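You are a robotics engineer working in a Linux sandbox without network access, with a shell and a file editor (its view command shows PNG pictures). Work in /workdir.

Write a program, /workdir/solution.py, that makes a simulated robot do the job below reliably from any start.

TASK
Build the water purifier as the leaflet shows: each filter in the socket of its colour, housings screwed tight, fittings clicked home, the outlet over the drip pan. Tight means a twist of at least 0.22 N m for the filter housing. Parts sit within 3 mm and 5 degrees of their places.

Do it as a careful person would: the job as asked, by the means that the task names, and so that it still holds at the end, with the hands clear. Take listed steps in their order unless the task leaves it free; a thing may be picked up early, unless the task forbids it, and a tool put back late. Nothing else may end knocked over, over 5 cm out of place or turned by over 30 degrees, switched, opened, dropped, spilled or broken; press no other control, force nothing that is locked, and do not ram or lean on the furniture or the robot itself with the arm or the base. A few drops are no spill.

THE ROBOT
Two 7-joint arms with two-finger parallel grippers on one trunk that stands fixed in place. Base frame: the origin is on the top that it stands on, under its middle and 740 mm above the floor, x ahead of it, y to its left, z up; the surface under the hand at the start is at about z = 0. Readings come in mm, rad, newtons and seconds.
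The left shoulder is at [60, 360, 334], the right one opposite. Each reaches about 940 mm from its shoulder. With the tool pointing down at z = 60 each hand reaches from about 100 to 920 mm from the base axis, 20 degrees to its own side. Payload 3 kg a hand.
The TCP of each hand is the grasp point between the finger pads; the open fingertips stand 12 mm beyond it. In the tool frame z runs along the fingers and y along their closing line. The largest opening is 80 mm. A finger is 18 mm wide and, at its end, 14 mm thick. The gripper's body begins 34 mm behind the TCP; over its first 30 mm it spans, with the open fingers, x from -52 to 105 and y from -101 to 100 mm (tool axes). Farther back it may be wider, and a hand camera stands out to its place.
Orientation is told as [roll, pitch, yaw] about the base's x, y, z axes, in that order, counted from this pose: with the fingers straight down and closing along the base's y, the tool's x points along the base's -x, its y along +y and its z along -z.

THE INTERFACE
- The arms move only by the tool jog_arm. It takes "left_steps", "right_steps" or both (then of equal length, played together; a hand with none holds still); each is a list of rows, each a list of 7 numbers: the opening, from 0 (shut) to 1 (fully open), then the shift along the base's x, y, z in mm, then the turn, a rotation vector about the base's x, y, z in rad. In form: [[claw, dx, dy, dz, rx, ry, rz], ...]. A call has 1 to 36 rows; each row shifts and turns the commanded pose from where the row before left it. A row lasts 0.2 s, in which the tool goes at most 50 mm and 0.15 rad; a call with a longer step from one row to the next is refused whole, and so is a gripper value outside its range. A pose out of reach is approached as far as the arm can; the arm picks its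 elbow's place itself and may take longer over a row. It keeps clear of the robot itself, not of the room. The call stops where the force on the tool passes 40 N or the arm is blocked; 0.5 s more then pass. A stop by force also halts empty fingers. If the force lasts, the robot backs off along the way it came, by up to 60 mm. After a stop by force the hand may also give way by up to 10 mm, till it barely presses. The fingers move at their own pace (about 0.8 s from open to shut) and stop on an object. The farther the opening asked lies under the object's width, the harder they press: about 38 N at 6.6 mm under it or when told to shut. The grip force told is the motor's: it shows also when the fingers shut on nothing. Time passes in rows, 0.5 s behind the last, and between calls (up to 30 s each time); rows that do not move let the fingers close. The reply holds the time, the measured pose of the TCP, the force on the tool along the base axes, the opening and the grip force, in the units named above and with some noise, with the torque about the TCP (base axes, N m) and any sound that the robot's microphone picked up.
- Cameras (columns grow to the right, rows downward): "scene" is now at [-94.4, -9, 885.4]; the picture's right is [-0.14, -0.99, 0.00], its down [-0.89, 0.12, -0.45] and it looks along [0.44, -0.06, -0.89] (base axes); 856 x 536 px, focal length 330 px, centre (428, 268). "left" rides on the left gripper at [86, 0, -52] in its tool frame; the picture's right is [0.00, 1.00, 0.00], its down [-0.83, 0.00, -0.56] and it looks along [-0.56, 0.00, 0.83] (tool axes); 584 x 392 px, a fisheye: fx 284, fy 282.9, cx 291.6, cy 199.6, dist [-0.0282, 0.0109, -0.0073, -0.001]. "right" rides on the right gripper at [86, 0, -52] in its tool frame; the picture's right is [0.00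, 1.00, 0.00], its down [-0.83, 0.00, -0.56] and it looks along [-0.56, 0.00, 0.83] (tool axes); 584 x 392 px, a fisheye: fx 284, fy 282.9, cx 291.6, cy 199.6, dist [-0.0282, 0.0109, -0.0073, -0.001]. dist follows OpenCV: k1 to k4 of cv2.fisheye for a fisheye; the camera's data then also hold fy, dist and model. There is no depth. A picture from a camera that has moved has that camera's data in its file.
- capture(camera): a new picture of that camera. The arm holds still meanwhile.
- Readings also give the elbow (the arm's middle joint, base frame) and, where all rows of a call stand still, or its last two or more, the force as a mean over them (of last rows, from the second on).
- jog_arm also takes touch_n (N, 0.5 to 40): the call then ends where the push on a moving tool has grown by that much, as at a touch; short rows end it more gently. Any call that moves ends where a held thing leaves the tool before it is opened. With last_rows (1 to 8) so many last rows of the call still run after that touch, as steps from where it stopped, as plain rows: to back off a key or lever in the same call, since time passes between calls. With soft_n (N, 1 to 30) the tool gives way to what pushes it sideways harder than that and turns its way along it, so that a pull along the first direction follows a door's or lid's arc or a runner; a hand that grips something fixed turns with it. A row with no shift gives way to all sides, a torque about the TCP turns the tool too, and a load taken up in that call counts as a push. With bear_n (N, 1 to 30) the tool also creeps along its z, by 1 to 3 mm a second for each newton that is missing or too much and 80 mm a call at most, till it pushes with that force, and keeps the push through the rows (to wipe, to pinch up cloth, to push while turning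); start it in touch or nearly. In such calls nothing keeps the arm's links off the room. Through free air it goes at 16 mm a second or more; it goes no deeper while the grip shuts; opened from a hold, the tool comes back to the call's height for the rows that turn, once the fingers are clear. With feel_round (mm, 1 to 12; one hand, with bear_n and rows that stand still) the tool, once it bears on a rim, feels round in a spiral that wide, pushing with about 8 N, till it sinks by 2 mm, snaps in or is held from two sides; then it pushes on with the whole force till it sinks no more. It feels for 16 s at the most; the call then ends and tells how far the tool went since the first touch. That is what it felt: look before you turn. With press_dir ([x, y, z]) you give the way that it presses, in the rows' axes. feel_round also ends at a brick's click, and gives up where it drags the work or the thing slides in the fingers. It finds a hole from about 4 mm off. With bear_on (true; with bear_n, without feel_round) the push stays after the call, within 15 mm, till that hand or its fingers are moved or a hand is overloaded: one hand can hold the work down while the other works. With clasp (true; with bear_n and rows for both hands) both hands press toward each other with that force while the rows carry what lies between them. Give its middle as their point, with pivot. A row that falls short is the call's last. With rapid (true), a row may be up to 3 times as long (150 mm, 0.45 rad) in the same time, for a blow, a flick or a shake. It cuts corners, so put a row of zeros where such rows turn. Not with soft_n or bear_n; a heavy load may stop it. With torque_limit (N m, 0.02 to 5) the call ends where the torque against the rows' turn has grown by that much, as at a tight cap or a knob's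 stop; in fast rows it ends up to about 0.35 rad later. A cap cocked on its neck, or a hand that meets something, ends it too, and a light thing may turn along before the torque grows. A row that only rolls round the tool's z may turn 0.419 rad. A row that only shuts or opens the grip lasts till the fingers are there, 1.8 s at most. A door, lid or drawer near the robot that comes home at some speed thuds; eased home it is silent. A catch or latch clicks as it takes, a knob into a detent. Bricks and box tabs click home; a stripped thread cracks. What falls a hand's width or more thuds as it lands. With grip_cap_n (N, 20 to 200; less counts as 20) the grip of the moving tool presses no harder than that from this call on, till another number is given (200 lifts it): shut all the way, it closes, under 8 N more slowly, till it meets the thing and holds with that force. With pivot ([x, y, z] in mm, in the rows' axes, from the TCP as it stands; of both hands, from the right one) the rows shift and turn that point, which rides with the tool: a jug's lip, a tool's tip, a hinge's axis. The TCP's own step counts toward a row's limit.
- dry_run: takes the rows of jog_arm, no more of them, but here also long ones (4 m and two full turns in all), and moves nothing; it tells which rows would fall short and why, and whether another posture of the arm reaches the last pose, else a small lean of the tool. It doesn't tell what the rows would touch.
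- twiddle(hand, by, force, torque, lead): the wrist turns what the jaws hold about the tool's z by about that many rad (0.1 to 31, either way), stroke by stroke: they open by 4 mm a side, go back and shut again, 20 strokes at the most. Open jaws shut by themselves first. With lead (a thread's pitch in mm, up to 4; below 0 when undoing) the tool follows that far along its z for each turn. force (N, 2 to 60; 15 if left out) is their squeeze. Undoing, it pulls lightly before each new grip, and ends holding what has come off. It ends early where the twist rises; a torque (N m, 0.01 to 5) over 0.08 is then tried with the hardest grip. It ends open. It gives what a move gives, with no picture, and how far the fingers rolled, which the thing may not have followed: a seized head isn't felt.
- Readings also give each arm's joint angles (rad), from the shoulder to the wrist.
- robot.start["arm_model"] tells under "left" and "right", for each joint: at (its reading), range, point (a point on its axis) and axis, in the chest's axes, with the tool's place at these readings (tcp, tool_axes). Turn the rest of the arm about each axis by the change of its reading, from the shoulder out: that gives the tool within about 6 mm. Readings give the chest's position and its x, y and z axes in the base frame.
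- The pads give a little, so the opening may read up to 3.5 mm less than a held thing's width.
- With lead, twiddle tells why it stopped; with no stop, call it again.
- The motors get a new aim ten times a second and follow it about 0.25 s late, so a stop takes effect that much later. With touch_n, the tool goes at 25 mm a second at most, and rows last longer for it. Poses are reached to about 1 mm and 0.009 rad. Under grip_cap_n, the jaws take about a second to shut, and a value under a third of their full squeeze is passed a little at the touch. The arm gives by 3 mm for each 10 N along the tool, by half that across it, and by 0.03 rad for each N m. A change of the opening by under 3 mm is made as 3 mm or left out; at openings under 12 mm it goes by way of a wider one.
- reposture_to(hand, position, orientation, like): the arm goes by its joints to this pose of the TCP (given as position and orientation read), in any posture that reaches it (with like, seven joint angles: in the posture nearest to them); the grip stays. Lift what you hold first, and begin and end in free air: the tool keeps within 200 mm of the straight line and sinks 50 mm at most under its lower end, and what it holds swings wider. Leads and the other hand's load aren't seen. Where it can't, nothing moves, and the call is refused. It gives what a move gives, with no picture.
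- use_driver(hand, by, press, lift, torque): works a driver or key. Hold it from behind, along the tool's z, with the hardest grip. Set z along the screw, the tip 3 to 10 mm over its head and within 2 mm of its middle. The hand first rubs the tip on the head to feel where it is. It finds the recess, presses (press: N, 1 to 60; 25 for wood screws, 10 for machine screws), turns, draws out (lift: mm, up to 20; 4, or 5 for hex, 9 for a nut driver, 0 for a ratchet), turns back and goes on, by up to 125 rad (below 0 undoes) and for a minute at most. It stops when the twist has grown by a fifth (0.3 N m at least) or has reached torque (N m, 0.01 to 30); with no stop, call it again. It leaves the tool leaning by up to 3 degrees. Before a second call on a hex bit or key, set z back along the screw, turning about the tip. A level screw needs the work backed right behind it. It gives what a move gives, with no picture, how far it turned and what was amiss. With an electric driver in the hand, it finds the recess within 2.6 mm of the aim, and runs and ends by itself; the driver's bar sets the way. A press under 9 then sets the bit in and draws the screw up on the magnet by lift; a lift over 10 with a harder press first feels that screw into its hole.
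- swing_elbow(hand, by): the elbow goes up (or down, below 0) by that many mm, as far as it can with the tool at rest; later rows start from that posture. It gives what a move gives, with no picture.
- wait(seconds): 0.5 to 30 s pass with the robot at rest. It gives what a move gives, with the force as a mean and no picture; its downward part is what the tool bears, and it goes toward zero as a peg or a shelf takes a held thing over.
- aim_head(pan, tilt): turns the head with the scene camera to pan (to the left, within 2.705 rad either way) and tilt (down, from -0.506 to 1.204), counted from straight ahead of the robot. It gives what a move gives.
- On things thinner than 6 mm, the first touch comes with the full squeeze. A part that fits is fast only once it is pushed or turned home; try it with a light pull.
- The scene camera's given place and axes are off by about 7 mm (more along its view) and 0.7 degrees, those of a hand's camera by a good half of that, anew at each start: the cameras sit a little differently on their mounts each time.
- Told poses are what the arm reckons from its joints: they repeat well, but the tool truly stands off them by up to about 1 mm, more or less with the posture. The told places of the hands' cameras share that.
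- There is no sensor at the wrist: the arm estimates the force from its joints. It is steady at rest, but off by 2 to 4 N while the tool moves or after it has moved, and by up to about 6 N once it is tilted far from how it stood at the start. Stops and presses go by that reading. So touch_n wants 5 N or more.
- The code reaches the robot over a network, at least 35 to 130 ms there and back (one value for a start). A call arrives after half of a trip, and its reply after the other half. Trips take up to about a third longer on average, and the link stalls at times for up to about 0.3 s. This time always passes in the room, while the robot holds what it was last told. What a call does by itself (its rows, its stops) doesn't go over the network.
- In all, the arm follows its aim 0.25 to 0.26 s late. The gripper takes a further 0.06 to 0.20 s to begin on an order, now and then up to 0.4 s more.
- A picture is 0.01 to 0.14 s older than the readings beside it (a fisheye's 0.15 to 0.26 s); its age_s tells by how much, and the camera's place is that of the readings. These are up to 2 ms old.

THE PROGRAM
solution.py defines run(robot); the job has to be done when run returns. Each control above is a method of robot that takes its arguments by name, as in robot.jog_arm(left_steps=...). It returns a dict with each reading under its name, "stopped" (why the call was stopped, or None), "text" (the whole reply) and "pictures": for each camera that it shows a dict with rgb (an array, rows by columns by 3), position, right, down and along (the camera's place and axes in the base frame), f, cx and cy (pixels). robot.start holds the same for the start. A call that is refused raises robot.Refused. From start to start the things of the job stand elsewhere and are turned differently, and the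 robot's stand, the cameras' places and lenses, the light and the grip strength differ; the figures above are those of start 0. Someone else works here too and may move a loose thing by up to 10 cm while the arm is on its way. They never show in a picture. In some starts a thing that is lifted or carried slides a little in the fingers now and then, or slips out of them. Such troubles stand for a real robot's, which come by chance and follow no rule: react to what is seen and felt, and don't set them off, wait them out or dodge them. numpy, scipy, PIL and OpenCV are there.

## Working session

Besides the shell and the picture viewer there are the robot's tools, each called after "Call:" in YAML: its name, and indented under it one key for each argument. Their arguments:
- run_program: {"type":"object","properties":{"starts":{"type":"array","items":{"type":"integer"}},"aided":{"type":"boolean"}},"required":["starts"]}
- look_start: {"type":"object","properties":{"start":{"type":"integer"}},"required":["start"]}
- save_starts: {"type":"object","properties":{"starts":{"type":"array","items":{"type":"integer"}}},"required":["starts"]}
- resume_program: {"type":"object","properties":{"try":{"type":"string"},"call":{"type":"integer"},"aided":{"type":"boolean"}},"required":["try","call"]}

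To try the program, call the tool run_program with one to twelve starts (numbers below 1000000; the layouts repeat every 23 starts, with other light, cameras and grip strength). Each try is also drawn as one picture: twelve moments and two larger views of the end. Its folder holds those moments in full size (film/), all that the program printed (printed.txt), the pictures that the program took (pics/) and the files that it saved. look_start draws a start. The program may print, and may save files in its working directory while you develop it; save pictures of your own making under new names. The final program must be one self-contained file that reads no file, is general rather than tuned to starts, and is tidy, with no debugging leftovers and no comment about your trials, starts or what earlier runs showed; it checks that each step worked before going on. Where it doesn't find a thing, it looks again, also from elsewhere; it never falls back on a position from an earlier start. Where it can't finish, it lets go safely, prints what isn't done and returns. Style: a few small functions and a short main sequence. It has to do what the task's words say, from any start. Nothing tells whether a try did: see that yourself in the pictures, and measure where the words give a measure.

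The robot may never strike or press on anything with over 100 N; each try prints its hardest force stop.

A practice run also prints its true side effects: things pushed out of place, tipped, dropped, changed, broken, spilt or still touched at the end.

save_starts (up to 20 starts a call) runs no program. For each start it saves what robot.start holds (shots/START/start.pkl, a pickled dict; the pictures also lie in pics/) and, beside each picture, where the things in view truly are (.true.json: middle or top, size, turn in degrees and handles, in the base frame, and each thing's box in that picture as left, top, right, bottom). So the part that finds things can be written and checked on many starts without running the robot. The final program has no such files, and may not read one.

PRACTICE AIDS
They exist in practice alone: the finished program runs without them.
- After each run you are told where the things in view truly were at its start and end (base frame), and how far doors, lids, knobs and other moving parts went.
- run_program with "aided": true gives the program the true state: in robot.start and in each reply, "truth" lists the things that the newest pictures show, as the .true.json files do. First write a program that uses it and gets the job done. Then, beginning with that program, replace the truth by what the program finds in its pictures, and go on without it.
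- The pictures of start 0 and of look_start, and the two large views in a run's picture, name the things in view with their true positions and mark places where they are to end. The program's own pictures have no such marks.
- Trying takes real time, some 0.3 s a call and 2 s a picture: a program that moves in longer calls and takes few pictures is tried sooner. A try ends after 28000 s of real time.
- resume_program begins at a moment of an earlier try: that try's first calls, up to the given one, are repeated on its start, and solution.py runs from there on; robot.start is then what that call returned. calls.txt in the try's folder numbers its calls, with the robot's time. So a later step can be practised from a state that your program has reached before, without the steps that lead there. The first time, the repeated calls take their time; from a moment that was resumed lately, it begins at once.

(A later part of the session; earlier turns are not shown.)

```bash
cd /workdir; cat src/35_view.py src/50_robot.py
```

```text
# ---------------------------------------------------------------- pictures

EYE = frame((86, 0, -52), rot(1, -.5991) @ rot(2, QUARTER))
WOOD_RGB = np.array([90, 61, 39.])


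def sample(image, uv, how=cv2.INTER_LINEAR):
    return cv2.remap(image, uv.astype(np.float32), None, how)


def ramp(value, low, high):
    return np.clip((value - low) / (high - low), 0, 1)


def likeness(rgb):
    """How much pixels look like each of the kit's colours, from 0 to 1."""
    r, light, b = np.moveaxis(np.log(np.maximum(rgb, 0) + 6), -1, 0)
    red, blue = r - light - .04, b - light + .07
    plain = ramp(np.hypot(red, blue), .24, .08)
    pale = plain * ramp(light, 3.95, 4.3)
    beige = ramp(-blue - red, .02, .07) * ramp(np.abs(red - .03), .16, .08) * ramp(light, 4, 4.4)
    return np.stack([ramp(red, .06, .17) * ramp(light, 3.3, 3.7), pale * (.6 + .4 * ramp(light, 4.6, 4.85)),
                     np.maximum(plain * ramp(light, 4.3, 4), ramp(light, 4, 3.5) * ramp(red, -.2, -.1)),
                     ramp(blue - red, .1, .5), ramp(-red - blue, .2, .6) * ramp(red, 0, -.15), beige,
                     np.maximum(pale * (1 - .4 * ramp(light, 4.65, 4.9)), .5 * ramp(np.hypot(red, blue), .42, .3) * ramp(light, 3.7, 4)),
                     ramp(np.hypot(red, blue), .3, .12)], -1)


class Camera:
    """What is learnt about a camera: how it sits on its mount and how it renders colour."""

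    def __init__(self):
        self.mount, self.woods = np.eye(4), []

    def move(self, T):
        self.mount = self.mount @ T

    def gain(self, rgb):
        r, g, b = np.moveaxis(rgb, -1, 0)
        wood = rgb[(r > 1.25 * g) & (g > 1.15 * b) & (r > 35)]
        if len(self.woods) < 5 and len(wood) > 8000:
            self.woods.append(np.median(wood, 0))
        return WOOD_RGB / np.mean(self.woods or [WOOD_RGB], 0)


class View:
    """A picture with its lens, its place and the pixels that the robot itself hides."""

    def __init__(self, picture, camera, robot_balls):
        self.lens, self.camera = picture, camera
        rgb = picture['rgb'].astype(np.float32)
        self.rgb = (rgb * camera.gain(rgb)).astype(np.float32)
        axes = np.array([picture[k] for k in ('right', 'down', 'along')]).T
        self.told = frame(picture['position'], Rotation.from_matrix(axes).as_matrix())
        self.open = np.zeros(rgb.shape[:2], np.uint8)
        self.open[3:-3, 3:-3] = 1
        if 'dist' in picture:
            self.open &= cv2.circle(0 * self.open, (round(picture['cx']), round(picture['cy'])), 280, 1, -1)
        rim = np.c_[np.cos(np.arange(16) * np.pi / 8), np.sin(np.arange(16) * np.pi / 8)]
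        for ball in carry(inv(self.pose), robot_balls):
            centre, radius = ball[:3], 1.15 * ball[3] + 2
            if norm(centre) > max(45, radius) and centre[2] > -radius:
                across = np.linalg.svd(centre[None])[2][1:]
                outline = self.pixels(centre * np.sqrt(1 - (radius / norm(centre)) ** 2) + radius * rim @ across)
                cv2.fillPoly(self.open, [outline.clip(-5000, 5000).astype(np.int32)], 0)

    @property
    def pose(self):
        return self.told @ self.camera.mount

    def move(self, T):
        self.told = self.told @ T

    def pixels(self, p):
        """Where points in the camera's frame show."""
        lens = self.lens
        r = np.hypot(p[..., 0], p[..., 1]) + 1e-9
        t = np.arctan2(r, p[..., 2])
        bent = t * np.polyval([*lens['dist'][::-1], 1], np.minimum(t * t, 2)) if 'dist' in lens else np.tan(t.clip(0, 1.5))
        return p[..., :2] * (bent / r)[..., None] * (lens['f'], lens.get('fy', lens['f'])) + (lens['cx'], lens['cy'])

    def project(self, points):
        return self.pixels(apply(inv(self.pose), points))

    def cover(self, things, rim=5):
        """The pixels that the things take up, and a rim round them."""
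        mask = np.zeros_like(self.open)
        for thing in things:
            for solid in thing.shape:
                outline = self.project(apply(thing.pose, solid.edges[:, :3])).astype(np.int32)
                cv2.fillConvexPoly(mask, cv2.convexHull(outline), 1)
        return cv2.dilate(mask, np.ones((rim, rim), np.uint8))


def viewpoints(target, distance, slants):
    """Tool poses from which a hand's camera has the target in the clear part of its picture."""
    eye = shift(z=distance) @ turn(1, -.15) @ frame(R=[[0, 1, 0], [1, 0, 0], [0, 0, -1]])
    return (frame(target) @ ALL_ROUND[:, None] @ turn(1, slants) @ eye @ inv(EYE)).reshape(-1, 4, 4)


# ---------------------------------------------------------------- the robot

class Arm:
    """One arm; load is the part in its fingers, held that part's pose in the tool frame, hold its arm and grasp."""

    def __init__(self, cell, side):
        self.cell, self.side = cell, side
        self.opening = min(80., self.gap)
        self.load = self.held = self.hold = None

    def read(self, name):
        return np.array(self.cell.reading[f'{self.side}_{name}'], float)

    @property
    def gap(self):
        return float(self.read('finger_gap'))

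    @property
    def joints(self):
        return self.read('joint angles')

    @property
    def tool(self):
        return frame(self.read('position'), Rotation.from_euler('xyz', self.read('orientation')).as_matrix()) @ DOWN

    def in_hand(self):
        hand = hand_balls(self.gap)
        return np.vstack([hand, carry(self.held, self.load.kind.balls)]) if self.load else hand

    def clutter(self, things=None, now=False):
        """The things to keep clear of, with the other arm where it is now or else where it parks."""
        other = next(arm for arm in self.cell.arms if arm is not self)
        balls = np.vstack(arm_balls(other.side, other.joints if now else PARKED, np.array([(0, 0, -65, 115.)])))
        return Clutter(self.cell.bounds + (self.cell.things() if things is None else things), balls)

    def play(self, rows, **options):
        """Plays rows of shift and turn; tells why they were stopped, if they were."""
        rows = [[self.opening / 80, *map(float, row)] for row in rows]
        return self.cell.call('jog_arm', **{self.side + '_steps': rows}, **options)['stopped']

    def way_to(self, goal):
        return np.r_[(goal - self.tool)[:3, 3], rotvec(goal @ inv(self.tool))]

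    def jog(self, goal, step=20., **options):
        """Goes straight toward a tool pose close by; tells why it was stopped, if it was."""
        way = self.way_to(goal)
        count = min(36, int(max(norm(way[:3]) / step, norm(way[3:]) / .1)) + 1)
        return self.play([way / count] * count, **options)

    def check_at(self, goal):
        if norm(self.way_to(goal) * (1, 1, 1, 60, 60, 60)) > 4:
            log('    missed by', self.way_to(goal))
            raise Trouble(f'the {self.side} hand did not get to its place')

    def go(self, goal, **options):
        """Goes straight to a tool pose close by, and makes sure that it got there."""
        if stopped := self.jog(goal, **options):
            raise Trouble(f'the {self.side} hand was hindered: {stopped}')
        self.check_at(goal)

    def grip(self, opening, **options):
        self.opening = float(opening)
        self.play([np.zeros(6)], **options)

    def press(self, force):
        self.play([np.zeros(6)] * 5, bear_n=force, press_dir=[0, 0, -1])

    def shove(self, force):
        """Goes slowly down till it pushes with a force; unlike a press, this does not plunge where the work gives way."""
        missing = max(5, force - self.read('force')[2])
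        self.jog(shift(z=-4 - missing / 3) @ self.tool, step=.7, touch_n=missing)

    def swing(self, q, depth=0):
        """Goes straight by the joints to a posture, in pieces that the robot accepts; tells whether it took that one."""
        start = self.joints
        path = link_frames(self.side, np.linspace(start, q, 9))[1]
        sag = min(path[0, 2, 3], path[-1, 2, 3]) - path[:, 2, 3].min()
        bulge = norm(path[:, :3, 3] - np.linspace(path[0, :3, 3], path[-1, :3, 3], 9), axis=1).max()
        if sag < 25 and bulge < 100:
            angles = Rotation.from_matrix((path[-1] @ DOWN)[:3, :3]).as_euler('xyz')
            with contextlib.suppress(self.cell.robot.Refused):
                if stopped := self.cell.call('reposture_to', hand=self.side, position=path[-1, :3, 3].tolist(),
                                             orientation=angles.tolist(), like=q.tolist())['stopped']:
                    raise Trouble(f'the {self.side} arm was hindered: {stopped}')
                if np.abs(self.joints - q).max() > .25: log('  posture', start, q, self.joints)
                return np.abs(self.joints - q).max() < .25
            log('refused', depth, start, q)
        if depth < 3:
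            return self.swing((start + q) / 2, depth + 1) and self.swing(q, depth + 1)
        self.go(path[-1], touch_n=15)
        return True

    def travel(self, q):
        """Goes round the clutter to a posture, and plans anew where the arm takes another one on the way."""
        for _ in range(4):
            if np.abs(q - self.joints).max() < .01 or all(
                    map(self.swing, route(self.side, self.clutter(now=True), self.joints, q, self.in_hand()))):
                return
        self.check_at(link_frames(self.side, q)[1])

    def reach(self, goal):
        """Goes through free air to a tool pose close by, keeping its posture."""
        for _ in range(3):
            q, reached = follow(self.side, self.joints, goal)
            if reached and self.swing(q):
                return
        self.go(goal, touch_n=15)


class Cell:
    """The robot and what is known of the things round it."""

    def __init__(self, robot):
        self.robot, self.reading, self.heard = robot, robot.start, ''
        self.arms = [Arm(self, side) for side in MIRROR]
        self.cameras = {name: Camera() for name in (*MIRROR, 'scene')}
        self.bounds = [Thing([box(WOOD, (-1500, -1500, -50), (1500, 1500, 0), step=5000)], np.eye(4), 1.5),
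                       Thing([box(DARK, (-1500, -110, 800), (-50, 110, 1000), step=5000),
                              box(DARK, (-1500, -30, 0), (-60, 30, 1500), step=5000)], np.eye(4), 10),
                       *(Thing([lathe(WHITE, [(103, 0), (103, 200)])], shift(60, y), 2) for y in (-360, 360))]
        self.fixtures, self.parts = robot_fixtures(), [Thing(kind.shape, None, 3, kind) for kind in KIT]
        self.base, self.leaflet = Thing(BASE, None, 1.5), Thing(LEAFLET, None, 6)
        self.active, self.middle, self.searched = self.arms[0], None, []

    def call(self, name, **arguments):
        self.reading = getattr(self.robot, name)(**arguments)
        note(self, name, arguments)
        self.heard += ''.join(line for line in self.reading['text'].splitlines() if line.startswith('heard'))
        for arm in self.arms:
            if arm.load and arm.gap < max(1, arm.load.kind.widths[arm.hold[1]] - 6):
                part, arm.load, part.pose = arm.load, None, None
                raise Trouble(f'the {part.kind.name} slipped out of the fingers')
        return self.reading

    def look(self, name):
        self.call('wait', seconds=.5)
        balls = np.vstack([np.vstack(arm_balls(arm.side, arm.joints, hand_balls(arm.gap))) for arm in self.arms])
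        reply = self.robot.capture(camera=name)
        dump(self, name, reply, balls)
        return View(reply['pictures'][name], self.cameras[name], balls)

    def use(self, arm, q):
        """Takes an arm to a posture, with the other one out of its way."""
        for other in self.arms:
            if other is not arm:
                other.travel(PARKED)
        self.active = arm
        arm.travel(q)

    def things(self, *but):
        but += tuple(arm.load for arm in self.arms)
        things = [*self.fixtures, self.leaflet, self.base, *self.parts]
        return [thing for thing in things if thing.pose is not None and thing not in but]

    def loose(self, kind=None):
        return [part for part in self.parts if part.seat is None and kind in (None, part.kind)]

    def lost(self):
        return [part for part in self.parts if part.pose is None]

    def move_base(self, pose):
        self.base.pose = pose
        for part in self.parts:
            if part.seat is not None:
                part.pose = pose @ part.seat


def robot_fixtures():
    """The arms' feet and the post that bears the head."""
    foot = [lathe(WHITE, [(74, 0), (74, 60)]), lathe(WHITE, [(64, 60), (64, 150)]),
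            box(WHITE, (-155, -95, 0), (-20, 95, 100), step=50)]
    post = [lathe(DARK, [(52, 0), (52, 45)]), box(DARK, (-40, -30, 45), (85, 30, 95), step=50),
            *(rod(DARK, (-.1 * z, 0, z), (-.1 * z - 15, 0, z + 150), 30) for z in range(0, 900, 150))]
    return [Thing(post, np.eye(4), 6), *(Thing(foot, shift(60, y), 5) for y in (-360, 360))]
```

```bash
cd /workdir; cat src/80_choose.py src/85_handle.py
```

```text
# ---------------------------------------------------------------- choosing grasps

DETOUR = 9


class Holds:
    """For each arm and grasp, the cheapest of several poses at which to hold a part, with its cost and posture.

    Askew, the wide open hand comes down at an angle to the part, which the fingers then turn into line."""

    def __init__(self, cell, kind, poses, things, hover=HOVER, play=PLAY, askew=False, spare=False):
        grasps = kind.grasps[:None if spare else kind.usual]
        self.hover, self.openings = hover, np.minimum(80, kind.widths[:len(grasps)] + play)
        poses = poses[:, None] + 0 * grasps
        if askew:
            pivots = frame((poses @ grasps)[..., :3, 3])
            poses = np.concatenate([pivots @ turn(2, angle) @ inv(pivots) @ poses for angle in (-.5, -.3, .3, .5)])
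        tools = (poses @ grasps).reshape(-1, 4, 4)
        hands = np.tile([hand_balls(opening) for opening in self.openings], (len(poses), 1, 1))
        costs, q = zip(*(rate(arm.side, arm.clutter(things), tools, hands, hover) for arm in cell.arms))
        costs = np.reshape(costs + 2 * (1 + tools[:, 2, 2]) + 3 * askew, (2, len(poses), -1))
        best, each = costs.argmin(1), np.arange(len(grasps))
        self.costs, self.poses = costs.min(1), poses[best, each]
        self.q = np.reshape(q, (2, len(poses), -1, 7))[[[0], [1]], best, each]

    def shun(self, failed):
        """Makes the holds that have failed dearer; returns the lowest cost."""
        for side, grasp in failed:
            self.costs[side, grasp:grasp + 1] += 3
        return self.costs.min()


def pickups(cell, part, extra=(), spare=False):
    """The holds for taking a part up from where it rests; in a tight spot, with more poses, a shorter way and less play."""
    kind, things = part.kind, [*cell.things(part), Thing(part.shape, part.pose, 1), *extra]
    finer = turn(2, np.arange(72) * np.pi / 36) if len(kind.alike) > 2 and not spare else kind.alike
    ways, found = [(kind.alike, things, HOVER), (finer, things, 45, 9)], []
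    if kind is not JUMPER and not upright(part.pose):
        ways.append((kind.alike, things, 45, 80, True))
    for turns, *way in ways:
        found.append(Holds(cell, kind, part.pose @ turns, *way, spare=spare))
        if found[-1].shun(part.failed) < DETOUR:
            break
    if spare and all(np.isinf(holds.costs).all() for holds in found):
        found = [Holds(cell, kind, part.pose @ finer, [Thing(t.shape, t.pose, t.doubt / 4) for t in things], 45, 6, spare=True)]
        found[0].shun(part.failed)
    return min(found, key=lambda holds: holds.costs.min())


def releases(kind, held, width):
    """Tool poses that stand a held part on the table at the origin, with the angle by which each leaves it from rest."""
    ups = (kind.rests[:, None] @ kind.alike @ inv(held))[..., 2, :3].reshape(-1, 3)
    rolls, tilts = np.radians([*itertools.product(range(-30, 31, 10), range(-90, 91, 6))]).T
    rolls, tilts = np.r_[rolls, np.arcsin(ups[:, 1].clip(-1, 1))], np.r_[tilts, np.arctan2(ups[:, 0], -ups[:, 2])]
    tools = turn(0, rolls) @ turn(1, tilts) @ DOWN
    lowest = apply(tools @ held, kind.balls[:, :3])[..., 2].min(1)
    tools = frame(-np.c_[apply(tools @ held, kind.middle[None])[:, 0, :2], lowest]) @ tools
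    clear = (carry(tools, hand_balls(min(80, width + PLAY))) @ (0, 0, 1, -1)).min(1) > 1.8
    return tools, np.where(clear, np.arccos((tools[:, 2, :3] @ ups.T).max(1).clip(-1, 1)), np.inf)


def towers(cell):
    """The housings as they will stand on the base."""
    return [Thing(HOUSING.shape, cell.base.pose @ seat @ shift(z=8), 2) for seat in SEATS]


def free_spots(cell, part, count=4):
    """Places on the table with much room round them."""
    spots = np.array([*itertools.product(range(220, 561, 20), cell.middle[1] + np.arange(-600, 601, 20), [15.])])
    room = np.min([distance(thing.shape, thing.pose, spots) for thing in cell.things(part) + cell.bounds[1:]], 0)
    merit = np.where(room > 45, np.minimum(room, 150) - norm(spots[:, :2] - (380, 0), axis=1) / 12, -np.inf)
    found = []
    while len(found) < count and np.isfinite(merit.max()):
        found.append(spots[merit.argmax()] * (1, 1, 0))
        merit[norm(spots - found[-1], axis=1) < 150] = -np.inf
    return found


def stopovers(cell, part):
    """Where a part can be set down for a new grasp: the holds for setting it down and for taking it up again."""
    kind, things, found = part.kind, cell.things(part) + towers(cell), []
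    for spot, rest in itertools.product(free_spots(cell, part), kind.rests):
        for yaw in ALL_ROUND[:24 // len(kind.alike) if upright(rest) else 24:3]:
            poses = frame(spot) @ yaw @ centred(kind, rest) @ kind.alike
            if Clutter(things).room(carry(poses[0], kind.balls)).min() > 3.9:
                up = down = Holds(cell, kind, poses, things)
                if upright(rest) and len(kind.leans) > 1:
                    down = Holds(cell, kind, (poses[:, None] @ kind.leans).reshape(-1, 4, 4), things)
                down.costs += 0 if upright(rest) else 1
                found.append((down, up))
    return found


def choose(cell, part, start, home):
    """Given the holds for a part at its start and at its home: the hold to take, and the holds at its next goal."""
    goals, ways = [home], home.costs[None]
    if np.isfinite(start.costs).any() and (start.costs + home.costs).min() > DETOUR:
        stops = stopovers(cell, part)
        goals += [down for down, _ in stops]
        for _ in range(2):
            ways = np.array([home.costs] + [down.costs + DETOUR + (up.costs + ways.min(0)).min() for down, up in stops])
    total = start.costs + ways
    log('  plan', part.kind.name, 'direct %.1f best %.1f' % (total[0].min(), total.min()))
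    if np.isinf(total.min()):
        raise Blocked(f'no way to move the {part.kind.name}', part)
    goal, *hold = np.unravel_index(total.argmin(), total.shape)
    return tuple(hold), goals[goal]


def choose_spot(arm):
    """Where a hand best sets its load aside: the load's pose and the arm's posture."""
    cell, part = arm.cell, arm.load
    tools, leans = releases(part.kind, arm.held, part.kind.widths[arm.hold[1]])
    costs = 12 * leans + 2 * tools[:, 2, 2]
    best, things = np.argsort(costs)[:8], cell.things() + towers(cell)
    tools = (frame(free_spots(cell, part))[:, None, None] @ ALL_ROUND[:, None] @ tools[best]).reshape(-1, 4, 4)
    more, q = rate(arm.side, arm.clutter(things), tools, hand_balls(min(80, arm.gap + PLAY)))
    costs = np.resize(costs[best], len(more)) + more + 5 * (4 - Clutter(things).room(carry(tools @ arm.held, part.kind.balls)).min(1))
    if np.isinf(costs.min()):
        raise Trouble(f'no place to set down the {part.kind.name}')
    return tools[costs.argmin()] @ arm.held, q[costs.argmin()]


# ---------------------------------------------------------------- handling parts

def hover_over(arm, tool, q, height):
    arm.cell.use(arm, follow(arm.side, q, shift(z=height) @ tool)[0])


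def approach(cell, tools, opening, hover, part, extra=lambda q: 0):
    """Brings the hand that is best placed for it over one of these poses at a part; returns the arm and which pose."""
    rated = [rate(arm.side, arm.clutter(cell.things(part)), tools, hand_balls(opening), hover) for arm in cell.arms]
    costs = [cost + extra(q) + np.minimum(cost, 5).mean() + .2 * (arm is not cell.active) for arm, (cost, q) in zip(cell.arms, rated)]
    side, k = np.unravel_index(np.argmin(costs), np.shape(costs))
    if np.isinf(costs[side][k]):
        raise Blocked(f'no hand can reach the {part.kind.name}', part)
    arm = cell.arms[side]
    arm.grip(opening, grip_cap_n=FIRM)
    hover_over(arm, tools[k], rated[side][1][k], hover)
    return arm, k


def check_neighbours(cell, view, point, *but):
    for part in cell.loose():
        if part in cell.things(*but) and norm(part.middle - point) < 200 and has_left(cell, part, [view]):
            part.pose = None
            raise Trouble(f'the {part.kind.name} has been moved')


def sight_part(cell, part, view):
    """Measures a part's pose anew from close by; tells how that differs from the pose that was planned for."""
    before, reverse = part.pose, frame(part.middle) @ HALF_TURN[1] @ frame(-part.middle)
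    poses = [before] if upright(before) or astray(part) else [before, reverse @ before]
    guesses = [Thing(part.shape, pose, 0, part.kind) for pose in poses]
    support = [settle(guess, [view], cell.things(part), widths=WIDE) - .08 * k for k, guess in enumerate(guesses)]
    if max(support) > .4:
        part.pose = guesses[np.argmax(support)].pose
    log('  sight', part.kind.name, np.round(support, 2), (part.pose - before)[:3, 3], off(cell, part))
    if max(support) <= (.2 if astray(part) else .4) or norm(part.pose[:3, 3] - before[:3, 3]) > 8:
        raise Trouble(f'the {part.kind.name} is not where it was')
    return part.pose @ inv(before)


def take(cell, part, hold, start):
    """Looks at a part from above, grips it and lifts it; returns the arm."""
    arm, kind = cell.arms[hold[0]], part.kind
    grasp, width = kind.grasps[hold[1]], kind.widths[hold[1]]
    log('  take', kind.name, arm.side, 't%.0f' % cell.reading['time'], 'grasp', hold[1], 'w', width, 'lean %.0f' % np.degrees(np.arccos(-(start.poses[hold] @ grasp)[2, 2])), 'hover', start.hover, 'open', start.openings[hold[1]])
    part.failed.append(hold)
    arm.grip(start.openings[hold[1]])
    hover_over(arm, start.poses[hold] @ grasp, start.q[hold], start.hover)
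    view = cell.look(arm.side)
    pose = sight_part(cell, part, view) @ start.poses[hold]
    check_neighbours(cell, view, part.middle, part)
    arm.reach(shift(z=min(start.hover, 27 + part.middle[2] * 2 - (pose @ grasp)[2, 3])) @ pose @ grasp)
    if not arm.jog(pose @ grasp, touch_n=8):
        arm.reach(pose @ grasp)
    arm.check_at(pose @ grasp)
    arm.grip(0, grip_cap_n=kind.squeeze)
    log('    gap', arm.gap, arm.read('finger_force'), p6(inv(pose @ grasp) @ arm.tool))
    if not max(width - 4, 1) < arm.gap < width + 2.5:
        raise Trouble(f'the fingers did not close on the {kind.name}')
    arm.load, arm.held, arm.hold = part, inv(arm.tool) @ pose, hold
    if kind is GASKET and hold[1] < kind.usual:
        arm.held = inv(grasp)
    if kind.squeeze < FIRM:
        arm.jog(shift(z=8) @ arm.tool)
        arm.grip(0, grip_cap_n=FIRM)
    arm.jog(shift(z=start.hover + ((pose @ grasp) - arm.tool)[2, 3]) @ arm.tool, step=25)
    log('    lifted', arm.gap, arm.read('finger_force'))
    part.failed.clear()
    return arm


def watch_load(arm, view):
    """Follows a load that has slid in the fingers; along the line of sight only where the picture is very plain."""
    part, grip = arm.load, arm.tool @ turn(1, np.arctan2(*-EYE[[0, 2], 3]))
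    part.pose = arm.tool @ arm.held

    def fitted(spreads, widths=(10, 7, 5, 3, 2, 1.5, 1), aside=0, skew=0):
        guess = Thing(part.shape, grip @ nudge([aside, 0, 0, 0, 0, skew]) @ inv(grip) @ part.pose, 0, part.kind)
        return settle(guess, [view], [], spreads, widths, grip), guess

    support, guess = fitted((4, .3, 4, .02, .1, .05))
    first = support; steady = 0
    if support < .75:
        steady = fitted((1, 1, .03, .001, .001, .001), (3, 2, 1.5, 1))[0]
        spreads = (4, .3, .03, .003, .1 if norm(arm.held[:3, 3]) > 35 else .001, .1)
        fits = [fitted(spreads, aside=aside, skew=skew) for aside in (0, -7, 7) for skew in (0, -.2, .2) if steady < .45]
        support, guess = max([(max(steady + .12, .35), part)] + fits, key=lambda pair: pair[0])
    foot = (inv(grip) @ (guess.pose - part.pose))[:3, 3]
    slid = norm(foot * (1, 1, .4)) > part.kind.blur or norm(rotvec(guess.pose @ inv(part.pose))) > .09
    log('    held %.2f %.2f %.2f' % (first, steady, support), foot, p6(inv(grip) @ guess.pose @ inv(part.pose) @ grip)[3:], 'SLID' * bool(slid), 'fit', off(arm.cell, guess), 'pick', off(arm.cell, part))
    if slid:
        arm.held = inv(arm.tool) @ guess.pose


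def withdraw(arm):
    """Takes the hand off its work by the way that leaves most room."""
    back, up = -arm.tool[:3, 2], np.array([0, 0, 1.])
    ways = np.array([60 * up, 45 * up + 25 * back, 20 * up + 50 * back, 60 * back])
    paths = frame(ways[:, None] * np.linspace(.1, 1, 10)[:, None]) @ arm.tool
    room = arm.clutter(now=True).room(carry(paths, hand_balls(arm.gap))).min(-1)
    reached = follow(arm.side, np.tile(arm.joints, (len(ways), 1)), paths[:, -1])[1]
    arm.jog(paths[np.argmax(np.minimum(room, 1.5).sum(1) + 5 * reached + ways[:, 2] / 200), -1], step=15)


def let_go(arm, pose):
    """Opens the fingers, leaving the load at a pose, and withdraws."""
    part, arm.load, part.pose = arm.load, None, pose
    arm.grip(min(80, part.kind.widths[arm.hold[1]] + PLAY))
    withdraw(arm)


def lower(arm, goal, step=3):
    """Lowers the load toward a pose till it touches, and a little farther if it does not."""
    arm.jog(shift(z=-6) @ goal @ inv(arm.held), step=step, touch_n=6)


def set_down(arm, goal, q):
    """Sets the load down on the table and looks where it has come to rest."""
    cell, part = arm.cell, arm.load
    hover_over(arm, goal @ inv(arm.held), q, HOVER)
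    arm.reach(shift(z=25) @ goal @ inv(arm.held))
    view = cell.look(arm.side)
    watch_load(arm, view)
    check_neighbours(cell, view, goal[:3, 3])
    arm.go(shift(z=15) @ goal @ inv(arm.held), touch_n=8)
    lower(arm, goal)
    say(arm, 'down', goal)
    rested, level = as_rested(part.kind, goal)
    let_go(arm, rested if level else goal)
    if level:
        sight_part(cell, part, cell.look(arm.side))
    else:
        part.pose = None
        identify(cell, goal[:3, 3])
        if part.pose is None:
            raise Trouble(f'the {part.kind.name} is not where it was set down')


def shelve(cell, part):
    """Takes a part to a free spot by any grasp, and turns it toward one of its usual ways to rest."""
    kind, start = part.kind, pickups(cell, part, spare=True)
    costs = start.costs + [12 * releases(kind, inv(grasp), width)[1].min() + (k >= kind.usual) if np.isfinite(start.costs[:, k]).any()
                           else 0 for k, (width, grasp) in enumerate(zip(kind.widths, kind.grasps))]
    log('  shelve', kind.name, 'pick %.1f all %.1f' % (start.costs.min(), costs.min()))
    if np.isinf(costs.min()) or len(part.failed) > 2:
        raise Blocked(f'no way to move the {kind.name}', part)
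    arm = take(cell, part, np.unravel_index(costs.argmin(), costs.shape), start)
    set_down(arm, *choose_spot(arm))


def ways_out(cell, part):
    """Level shifts that bring a part into the open, and a cost for each."""
    ways, things = 45 * ALL_ROUND[:, :3, 0], cell.things(part)
    paths = carry(frame(ways[:, None] * [[.3], [.6], [1]] + (0, 0, 3)) @ part.pose, part.kind.balls * (1, 1, 1, 0))
    hindered = -Clutter([Thing(thing.shape, thing.pose, 1) for thing in things]).room(paths).clip(None, 0).min(-1).sum(-1)
    room = np.min([distance(thing.shape, thing.pose, part.middle + ways + (0, 0, 35)) for thing in things], 0)
    brink = (np.abs(part.middle + ways - cell.middle)[:, :2] - TABLE / 2 + 150).max(1).clip(0)
    costs = .4 * hindered + (brink - room) / 6
    return ways[np.argsort(costs)[:8]], np.sort(costs)[:8]


def drag(cell, part):
    """Draws a part that no grasp gets at into the open, with closed fingertips pressed on its top."""
    points, hand = apply(part.pose, part.kind.points), hand_balls(0)
    tops = np.random.default_rng().choice(points[points[:, 2] > points[:, 2].max() - 3], 12)
    tools = (frame(tops)[:, None, None] @ ALL_ROUND[:, None] @ low_grasps(0, 0, (0, -15, 15, -30, 30, 50))).reshape(-1, 4, 4)
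    ways, costs = ways_out(cell, part)
    clutter = cell.active.clutter(cell.things(part))
    room = np.array([[clutter.room(carry(frame(way * k) @ tools, hand)).min(1) for k in (.3, .6, 1)] for way in ways])
    costs = np.where(room.min(1) > .5, costs[:, None], np.inf)
    extra = costs.min(0) + norm(tools[:, :2, 3] - part.middle[:2], axis=1) / 10 + 2 * tools[:, 2, 2]
    arm, k = approach(cell, tools, 0, 60, part, lambda q: extra)
    way = ways[costs[:, k].argmin()]
    log('  drag', part.kind.name, part.middle.round(), way.round(), 'lean %.0f' % np.degrees(np.arccos(-tools[k, 2, 2])), 't%.0f' % cell.reading['time'])
    arm.reach(shift(z=15) @ tools[k])
    arm.jog(shift(z=-8) @ tools[k], step=2, touch_n=5)
    say(arm, 'touch')
    arm.press(6)
    arm.jog(frame(way) @ arm.tool, step=2.5, touch_n=12)
    say(arm, 'dragged')
    withdraw(arm)
    part.pose, place = None, part.middle + way / 2
    part.failed.clear()
    identify(cell, place)
    if part.pose is None:
        raise Trouble(f'the {part.kind.name} is not where it was drawn to')
```

```bash
cd /workdir; cat src/88_seat.py src/90_build.py
```

```text
# ---------------------------------------------------------------- putting parts in

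TIGHT = .55
TAPS = frame(np.r_[1.4 * ALL_ROUND[[0, 12, 4, 16, 8, 20], :3, 0], 3.3 * ALL_ROUND[[3, 15, 9, 21, 0, 12, 6, 18], :3, 0]])


def height(arm, goal):
    return (arm.tool @ arm.held - goal)[2, 3]


def slip_on(arm, goal, slack):
    """Lowers a gasket round its socket till the fingertips all but meet the rim."""
    for z in (2.5, -1.2):
        arm.reach(shift(z=z) @ goal @ inv(arm.held))
        say(arm, 'slip', goal)


def free_gasket(cell, gasket):
    """Presses on the high side of a gasket that is wedged on its socket, and draws it out over the rim."""
    high = frame((cell.base.pose @ gasket.seat)[:3, 3], rot(2, np.arctan2(*-gasket.pose[1::-1, 2])))
    tools = high @ shift(27, 0, 54) @ HALF_TURN @ DOWN
    arm, k = approach(cell, tools, 0, 30, gasket)
    arm.reach(tools[k])
    arm.jog(shift(z=-22) @ tools[k], step=2, touch_n=6)
    arm.play(np.outer([0] * 2 + [.85] * 8 + [0] * 4, np.r_[high[:3, 0], 0, 0, 0]), bear_n=10)
    arm.jog(shift(z=70) @ arm.tool)


def tap(arm, goal):
    lower(arm, goal)
    say(arm, 'touch', goal)
    arm.press(9)
    say(arm, 'bear', goal)


def slide_in(arm, goal, slack):
    """Lowers a part into its seat; where it stops on a rim, tries a little to each side."""
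    tap(arm, goal)
    for aside in TAPS:
        if height(arm, goal) > slack:
            arm.jog(shift(z=5) @ arm.tool)
            arm.jog(shift(z=height(arm, goal)) @ aside @ goal @ inv(arm.held))
            tap(arm, aside @ goal)
    if not -9 < height(arm, goal) < slack + 1.5:
        raise Trouble(f'the {arm.load.kind.name} does not go into its seat')


def push_in(arm, goal, slack):
    """Pushes a filter into its socket till it sinks no more."""
    slide_in(arm, goal, slack)
    for force in (18, 22, 22, 25, 25):
        before = height(arm, goal)
        arm.press(force)
        say(arm, 'push', goal)
        if force > 18 and before - height(arm, goal) < .5:
            break
    if height(arm, goal) > slack / 2:
        raise Trouble(f'the {arm.load.kind.name} does not go home')


def click_in(arm, goal, slack):
    """Pushes a fitting onto its pegs, harder and harder, till it is heard to click."""
    arm.cell.heard = ''
    slide_in(arm, goal, slack)
    for force in (20, 26, 31):
        if 'snap' not in arm.cell.heard:
            arm.shove(force)
            say(arm, 'push', goal)
    if 'snap' not in arm.cell.heard:
        raise Trouble(f'the {arm.load.kind.name} does not click')


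def screw_tight(cell, step):
    """Grips a housing's cap from above and turns it down its thread till the twist rises."""
    housing = step.part
    tools = housing.pose @ ALL_ROUND @ grasp(0, 0, 94)
    arm, k = approach(cell, tools, 72, 45, housing, lambda q: .5 * (q[:, 6] + .8) ** 2)
    arm.reach(shift(z=25) @ tools[k])
    arm.go(tools[k], touch_n=8)
    for _ in range(3):
        reply = cell.call('twiddle', hand=arm.side, by=10, force=30, torque=TIGHT, lead=4)
        step.rolled += float(re.search(r'fingers rolled: (\S+)', reply['text'])[1])
        step.tight = step.rolled > 14 and 'twist' in (reply['stopped'] or '')
        housing.seat = step.seat @ shift(z=step.stop * max(0, 1 - step.rolled / 15))
        housing.pose = cell.base.pose @ housing.seat
        log('    rolled %.1f' % step.rolled, 't%.0f' % reply['time'], (arm.tool - tools[k])[:3, 3])
        if step.tight or step.rolled > 19:
            break
    arm.jog(shift(z=50) @ arm.tool)
    if not step.tight:
        raise Trouble('the housing does not screw tight')


def seems_moved(cell, view, goal):
    """Whether a picture that looks down on the base fails to show it in its place."""
    whole, support = sight_base(cell, [view], cell.base.pose)
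    log('    whole %.2f n%d z%.0f' % (support, whole.seen, view.pose[2, 3]), (whole.pose @ inv(cell.base.pose) @ goal - goal)[:2, 3], base_off(cell, 0))
    return view.pose[2, 3] > TOP + 70 and whole.seen > 20 and (support < .3 or norm(whole.pose @ inv(cell.base.pose) @ goal - goal) > 6)


def sight_seat(arm, view, goal):
    """Corrects a pose on the base by where the picture shows the sockets and pegs round it."""
    cell, near = arm.cell, goal[:3, 3]
    shape = [solid for solid in BASE[1:] if norm((cell.base.pose @ solid.at)[:3, 3] - near) < 125]
    guesses = [Thing(shape, shift(*start) @ cell.base.pose, 0) for start in ((0, 0), (3, 0), (-3, 0), (0, 3), (0, -3))]
    support = [settle(guess, [view], cell.things(cell.base) + [arm.load], (3, 3, .3, .001, .001, .005),
                      (12, 9, 6, 4, 3, 2, 1.5, 1), frame(near)) for guess in guesses]
    seen = guesses[np.argmax(support)].pose @ inv(cell.base.pose) @ goal
    log('    close %.2f' % max(support), (seen - goal)[:3, 3])
    return seen if max(support) > .4 and norm((seen - goal)[:3, 3]) < 3 else goal


def sits(cell, part, views):
    """Whether pictures show a part in its seat. A gasket that hangs on the socket's rim is given that pose."""
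    guess, others = Thing(part.shape, cell.base.pose @ part.seat, 0, part.kind), cell.things(part)
    support = settle(guess, views, others, (1.5, 1.5, 1, .02, .02, .02), (4, 3, 2, 1.5, 1, 1))
    log('    sits %.2f' % support, p6(inv(cell.base.pose @ part.seat) @ guess.pose))
    part.pose = cell.base.pose @ part.seat
    if part.kind is not GASKET:
        return support > .33
    hung = [Thing(part.shape, part.pose @ T @ shift(3.5, 0, 16.5) @ turn(1, .42), 0, GASKET) for T in ALL_ROUND[::3]]
    hangs = [settle(guess, views, others, (2, 2, 2, .1, .1, .1), (7, 5, 4, 3, 2, 1.5, 1)) for guess in hung]
    log('    hangs %.2f' % max(hangs))
    if max(hangs) > max(.45, support + .1):
        part.pose = hung[np.argmax(hangs)].pose
        return False
    return support > .45


# ---------------------------------------------------------------- building

class Step:
    """A part's seat on the base and how it is put in. Counted up from the seat: entry is where the part meets the
    base, stop where the hand lets go of it, and slack how much higher it may seem to be once it has gone in."""

    def __init__(self, name, kind, seat, put_in, entry, stop=0., slack=5.):
        self.name, self.kind, self.seat, self.put_in = name, kind, seat, put_in
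        self.entry, self.stop, self.slack = entry, stop, slack
        self.part, self.doubted, self.rolled, self.tight = None, False, 0., kind is not HOUSING


def leaflet_steps(sockets):
    """The steps in the leaflet's order, given the seat of each filter."""
    return ([Step(f'gasket {k}', GASKET, seat, slip_on, 22, 20.5) for k, seat in enumerate(SEATS, 1)]
            + [Step(kind.name, kind, seat, push_in, 22, slack=14) for kind, seat in zip(FILTERS, sockets)]
            + [Step(f'housing {k}', HOUSING, seat @ shift(z=8), slide_in, 88, 10, 2.5) for k, seat in enumerate(SEATS, 1)]
            + [Step(f'jumper {k}', JUMPER, seat, click_in, 9) for k, seat in enumerate(JUMPER_SEATS, 1)]
            + [Step('gauge', GAUGE, GAUGE_SEAT, click_in, 9), Step('knob', KNOB, KNOB_SEAT, click_in, 9),
               Step('drip pan', PAN, PAN_SEAT, slide_in, 5, slack=2), Step('drip grid', GRID, PAN_SEAT @ shift(z=4), slide_in, 14, 3),
               Step('outlet', OUTLET, OUTLET_SEAT @ turn(2, -.018), click_in, 9)])


def make_room(cell, step):
    """Before a tall part goes in, moves the parts away that it would wall in."""
    for part in cell.loose() if step.kind in (*FILTERS, HOUSING) else ():
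        if part in cell.things() and part.kind not in FILTERS and norm(part.middle - (cell.base.pose @ step.seat)[:3, 3]) < 220:
            if pickups(cell, part, towers(cell)).costs.min() > pickups(cell, part).costs.min() + 2.5:
                log('  walled in', part.kind.name, part.middle)
                shelve(cell, part)


def fetch(cell, step):
    """Brings a part over its seat, by way of stopovers where it needs a new grasp; returns the arm and the pose."""
    kind, parts = step.kind, [part for part in cell.loose(step.kind) if part.pose is not None]
    if not parts:
        raise Trouble(f'no {kind.name} is to be seen')
    for _ in range(4):
        seats = cell.base.pose @ step.seat @ shift(z=step.stop) @ kind.alike
        home = Holds(cell, kind, seats, cell.things(*parts[:len(parts) == 1]), step.entry - step.stop + 45)
        if kind is GASKET:
            home.costs[:, kind.grasps[:kind.usual, 2, 2] > -.99] = np.inf
        part, start = min(((part, pickups(cell, part)) for part in parts),
                          key=lambda pair: min((pair[1].costs + home.costs).min(), pair[1].costs.min() + 2 * DETOUR))
        hold, goal = choose(cell, part, start, home)
        arm, parts = take(cell, part, hold, start), [part]
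        if goal is home:
            hover_over(arm, home.poses[hold] @ inv(arm.held), home.q[hold], home.hover)
            return arm, home.poses[hold]
        set_down(arm, goal.poses[hold], goal.q[hold])
    raise Trouble(f'no good grasp of the {kind.name}')


def place(cell, step):
    """Fetches a part, lines it up with its seat by a picture of both, and puts it in."""
    arm, goal = fetch(cell, step)
    over = shift(z=step.entry - step.stop)
    arm.reach(shift(z=12) @ over @ goal @ inv(arm.held))
    view = cell.look(arm.side)
    watch_load(arm, view)
    if not step.doubted and seems_moved(cell, view, goal):
        step.doubted = True
        raise Trouble('the base has been moved')
    goal = sight_seat(arm, view, goal)
    arm.reach(shift(z=5) @ over @ goal @ inv(arm.held))
    step.put_in(arm, goal, step.slack)
    step.part, arm.load.seat = arm.load, step.seat @ shift(z=0 if step.tight else step.stop)
    step.part.doubt = 2
    let_go(arm, cell.base.pose @ step.part.seat)


def confirm(cell, step):
    """Looks whether the part sits and the base has stayed: from where the hand is, and if need be from all round."""
    part = step.part
    for pushes_left in (2, 1, 0):
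        views = [cell.look(cell.active.side)]
        if base_stays(cell, views) and sits(cell, part, views) or sits(cell, part, refind_base(cell)):
            return truth_at(cell, part.seat, 12)
        if not (pushes_left and part.kind is GASKET and part.pose[2, 3] > TOP + 5):
            break
        free_gasket(cell, part)
    part.seat, step.part = None, None
    raise Trouble(f'the {part.kind.name} does not sit in its place')


def tidy_up(cell):
    """Brings the parts that lie anyhow to rest on the table, the topmost first."""
    for _ in range(6):
        if strays := [part for part in cell.loose() if part.pose is not None and astray(part)]:
            shelve(cell, max(strays, key=lambda part: part.middle[2]))


def install(cell, step):
    step.part = step.part or next((part for part in cell.parts if part.kind is step.kind and part.seat is step.seat), None)
    if step.part is None:
        tidy_up(cell)
        make_room(cell, step)
        place(cell, step)
    if not step.tight:
        screw_tight(cell, step)
    confirm(cell, step)


def unblock(cell, part):
    """Gets at a part: by a spare grasp, by moving a neighbour that is in the way, or by drawing it into the open."""
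    def movable(thing):
        return len(thing.failed) < 3 and np.isfinite(pickups(cell, thing, spare=True).costs).any()

    def hinders(other):
        pose, other.pose = other.pose, None
        freed, other.pose = part.seat is not None or movable(part), pose
        return freed

    if part.seat is None and movable(part):
        return shelve(cell, part)
    near = [other for other in cell.loose() if other in cell.things(part) and norm(other.middle - part.middle) < 200]
    near = [other for other in sorted(near, key=lambda other: norm(other.middle - part.middle))[:4] if movable(other)]
    if other := next(filter(hinders, near), None):
        return shelve(cell, other)
    if part.seat is None:
        try:
            drag(cell, part)
        except Blocked:
            if not near:
                raise
            shelve(cell, near[0])


def free_hand(arm):
    """Takes a hand off its work, and sets down what it holds."""
    if not arm.load:
        arm.grip(min(80, max(arm.opening, arm.gap + PLAY)))
        return withdraw(arm)
    arm.jog(shift(z=max(30, 130 - (arm.tool @ arm.held)[2, 3] + 30 * (arm.load.kind is HOUSING))) @ arm.tool)
    set_down(arm, *choose_spot(arm))


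def recover(cell, trouble):
    if isinstance(trouble, Blocked) and not cell.active.load:
        return unblock(cell, trouble.part)
    spot = cell.active.tool[:3, 3] * (1, 1, 0)
    free_hand(cell.active)
    search(cell, spot)


def carry_out(cell, step):
    """Does a step; after trouble it gets its bearings and tries again, several times."""
    trouble = None
    for _ in range(14):
        try:
            if trouble:
                recover(cell, trouble)
            log('STEP', step.name, 't%.0f' % cell.reading['time'])
            return install(cell, step)
        except Trouble as caught:
            trouble = caught
            log('!!', caught, 't%.0f' % cell.reading['time'])
    raise trouble


def give_up(arm):
    """Empties a hand: at a free spot if it can, else by lowering its load till that rests."""
    with contextlib.suppress(Trouble):
        free_hand(arm)
    if arm.load:
        with contextlib.suppress(Trouble):
            arm.jog(shift(z=-arm.tool[2, 3]) @ arm.tool, touch_n=6)
            let_go(arm, arm.tool @ arm.held)


def run(robot):
    cell, steps = Cell(robot), leaflet_steps(SEATS)
    try:
        steps = leaflet_steps(look_round(cell))
        if cell.lost():
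            search(cell, cell.base.middle)
        while steps:
            carry_out(cell, steps[0])
            save(cell)
            steps.pop(0)
    except (Trouble, robot.Refused) as trouble:
        print(f'Stopped because {trouble}. Not done: {", ".join(step.name for step in steps)}.')
        give_up(cell.active)
    for arm in cell.arms:
        with contextlib.suppress(Trouble):
            arm.travel(PARKED)
```

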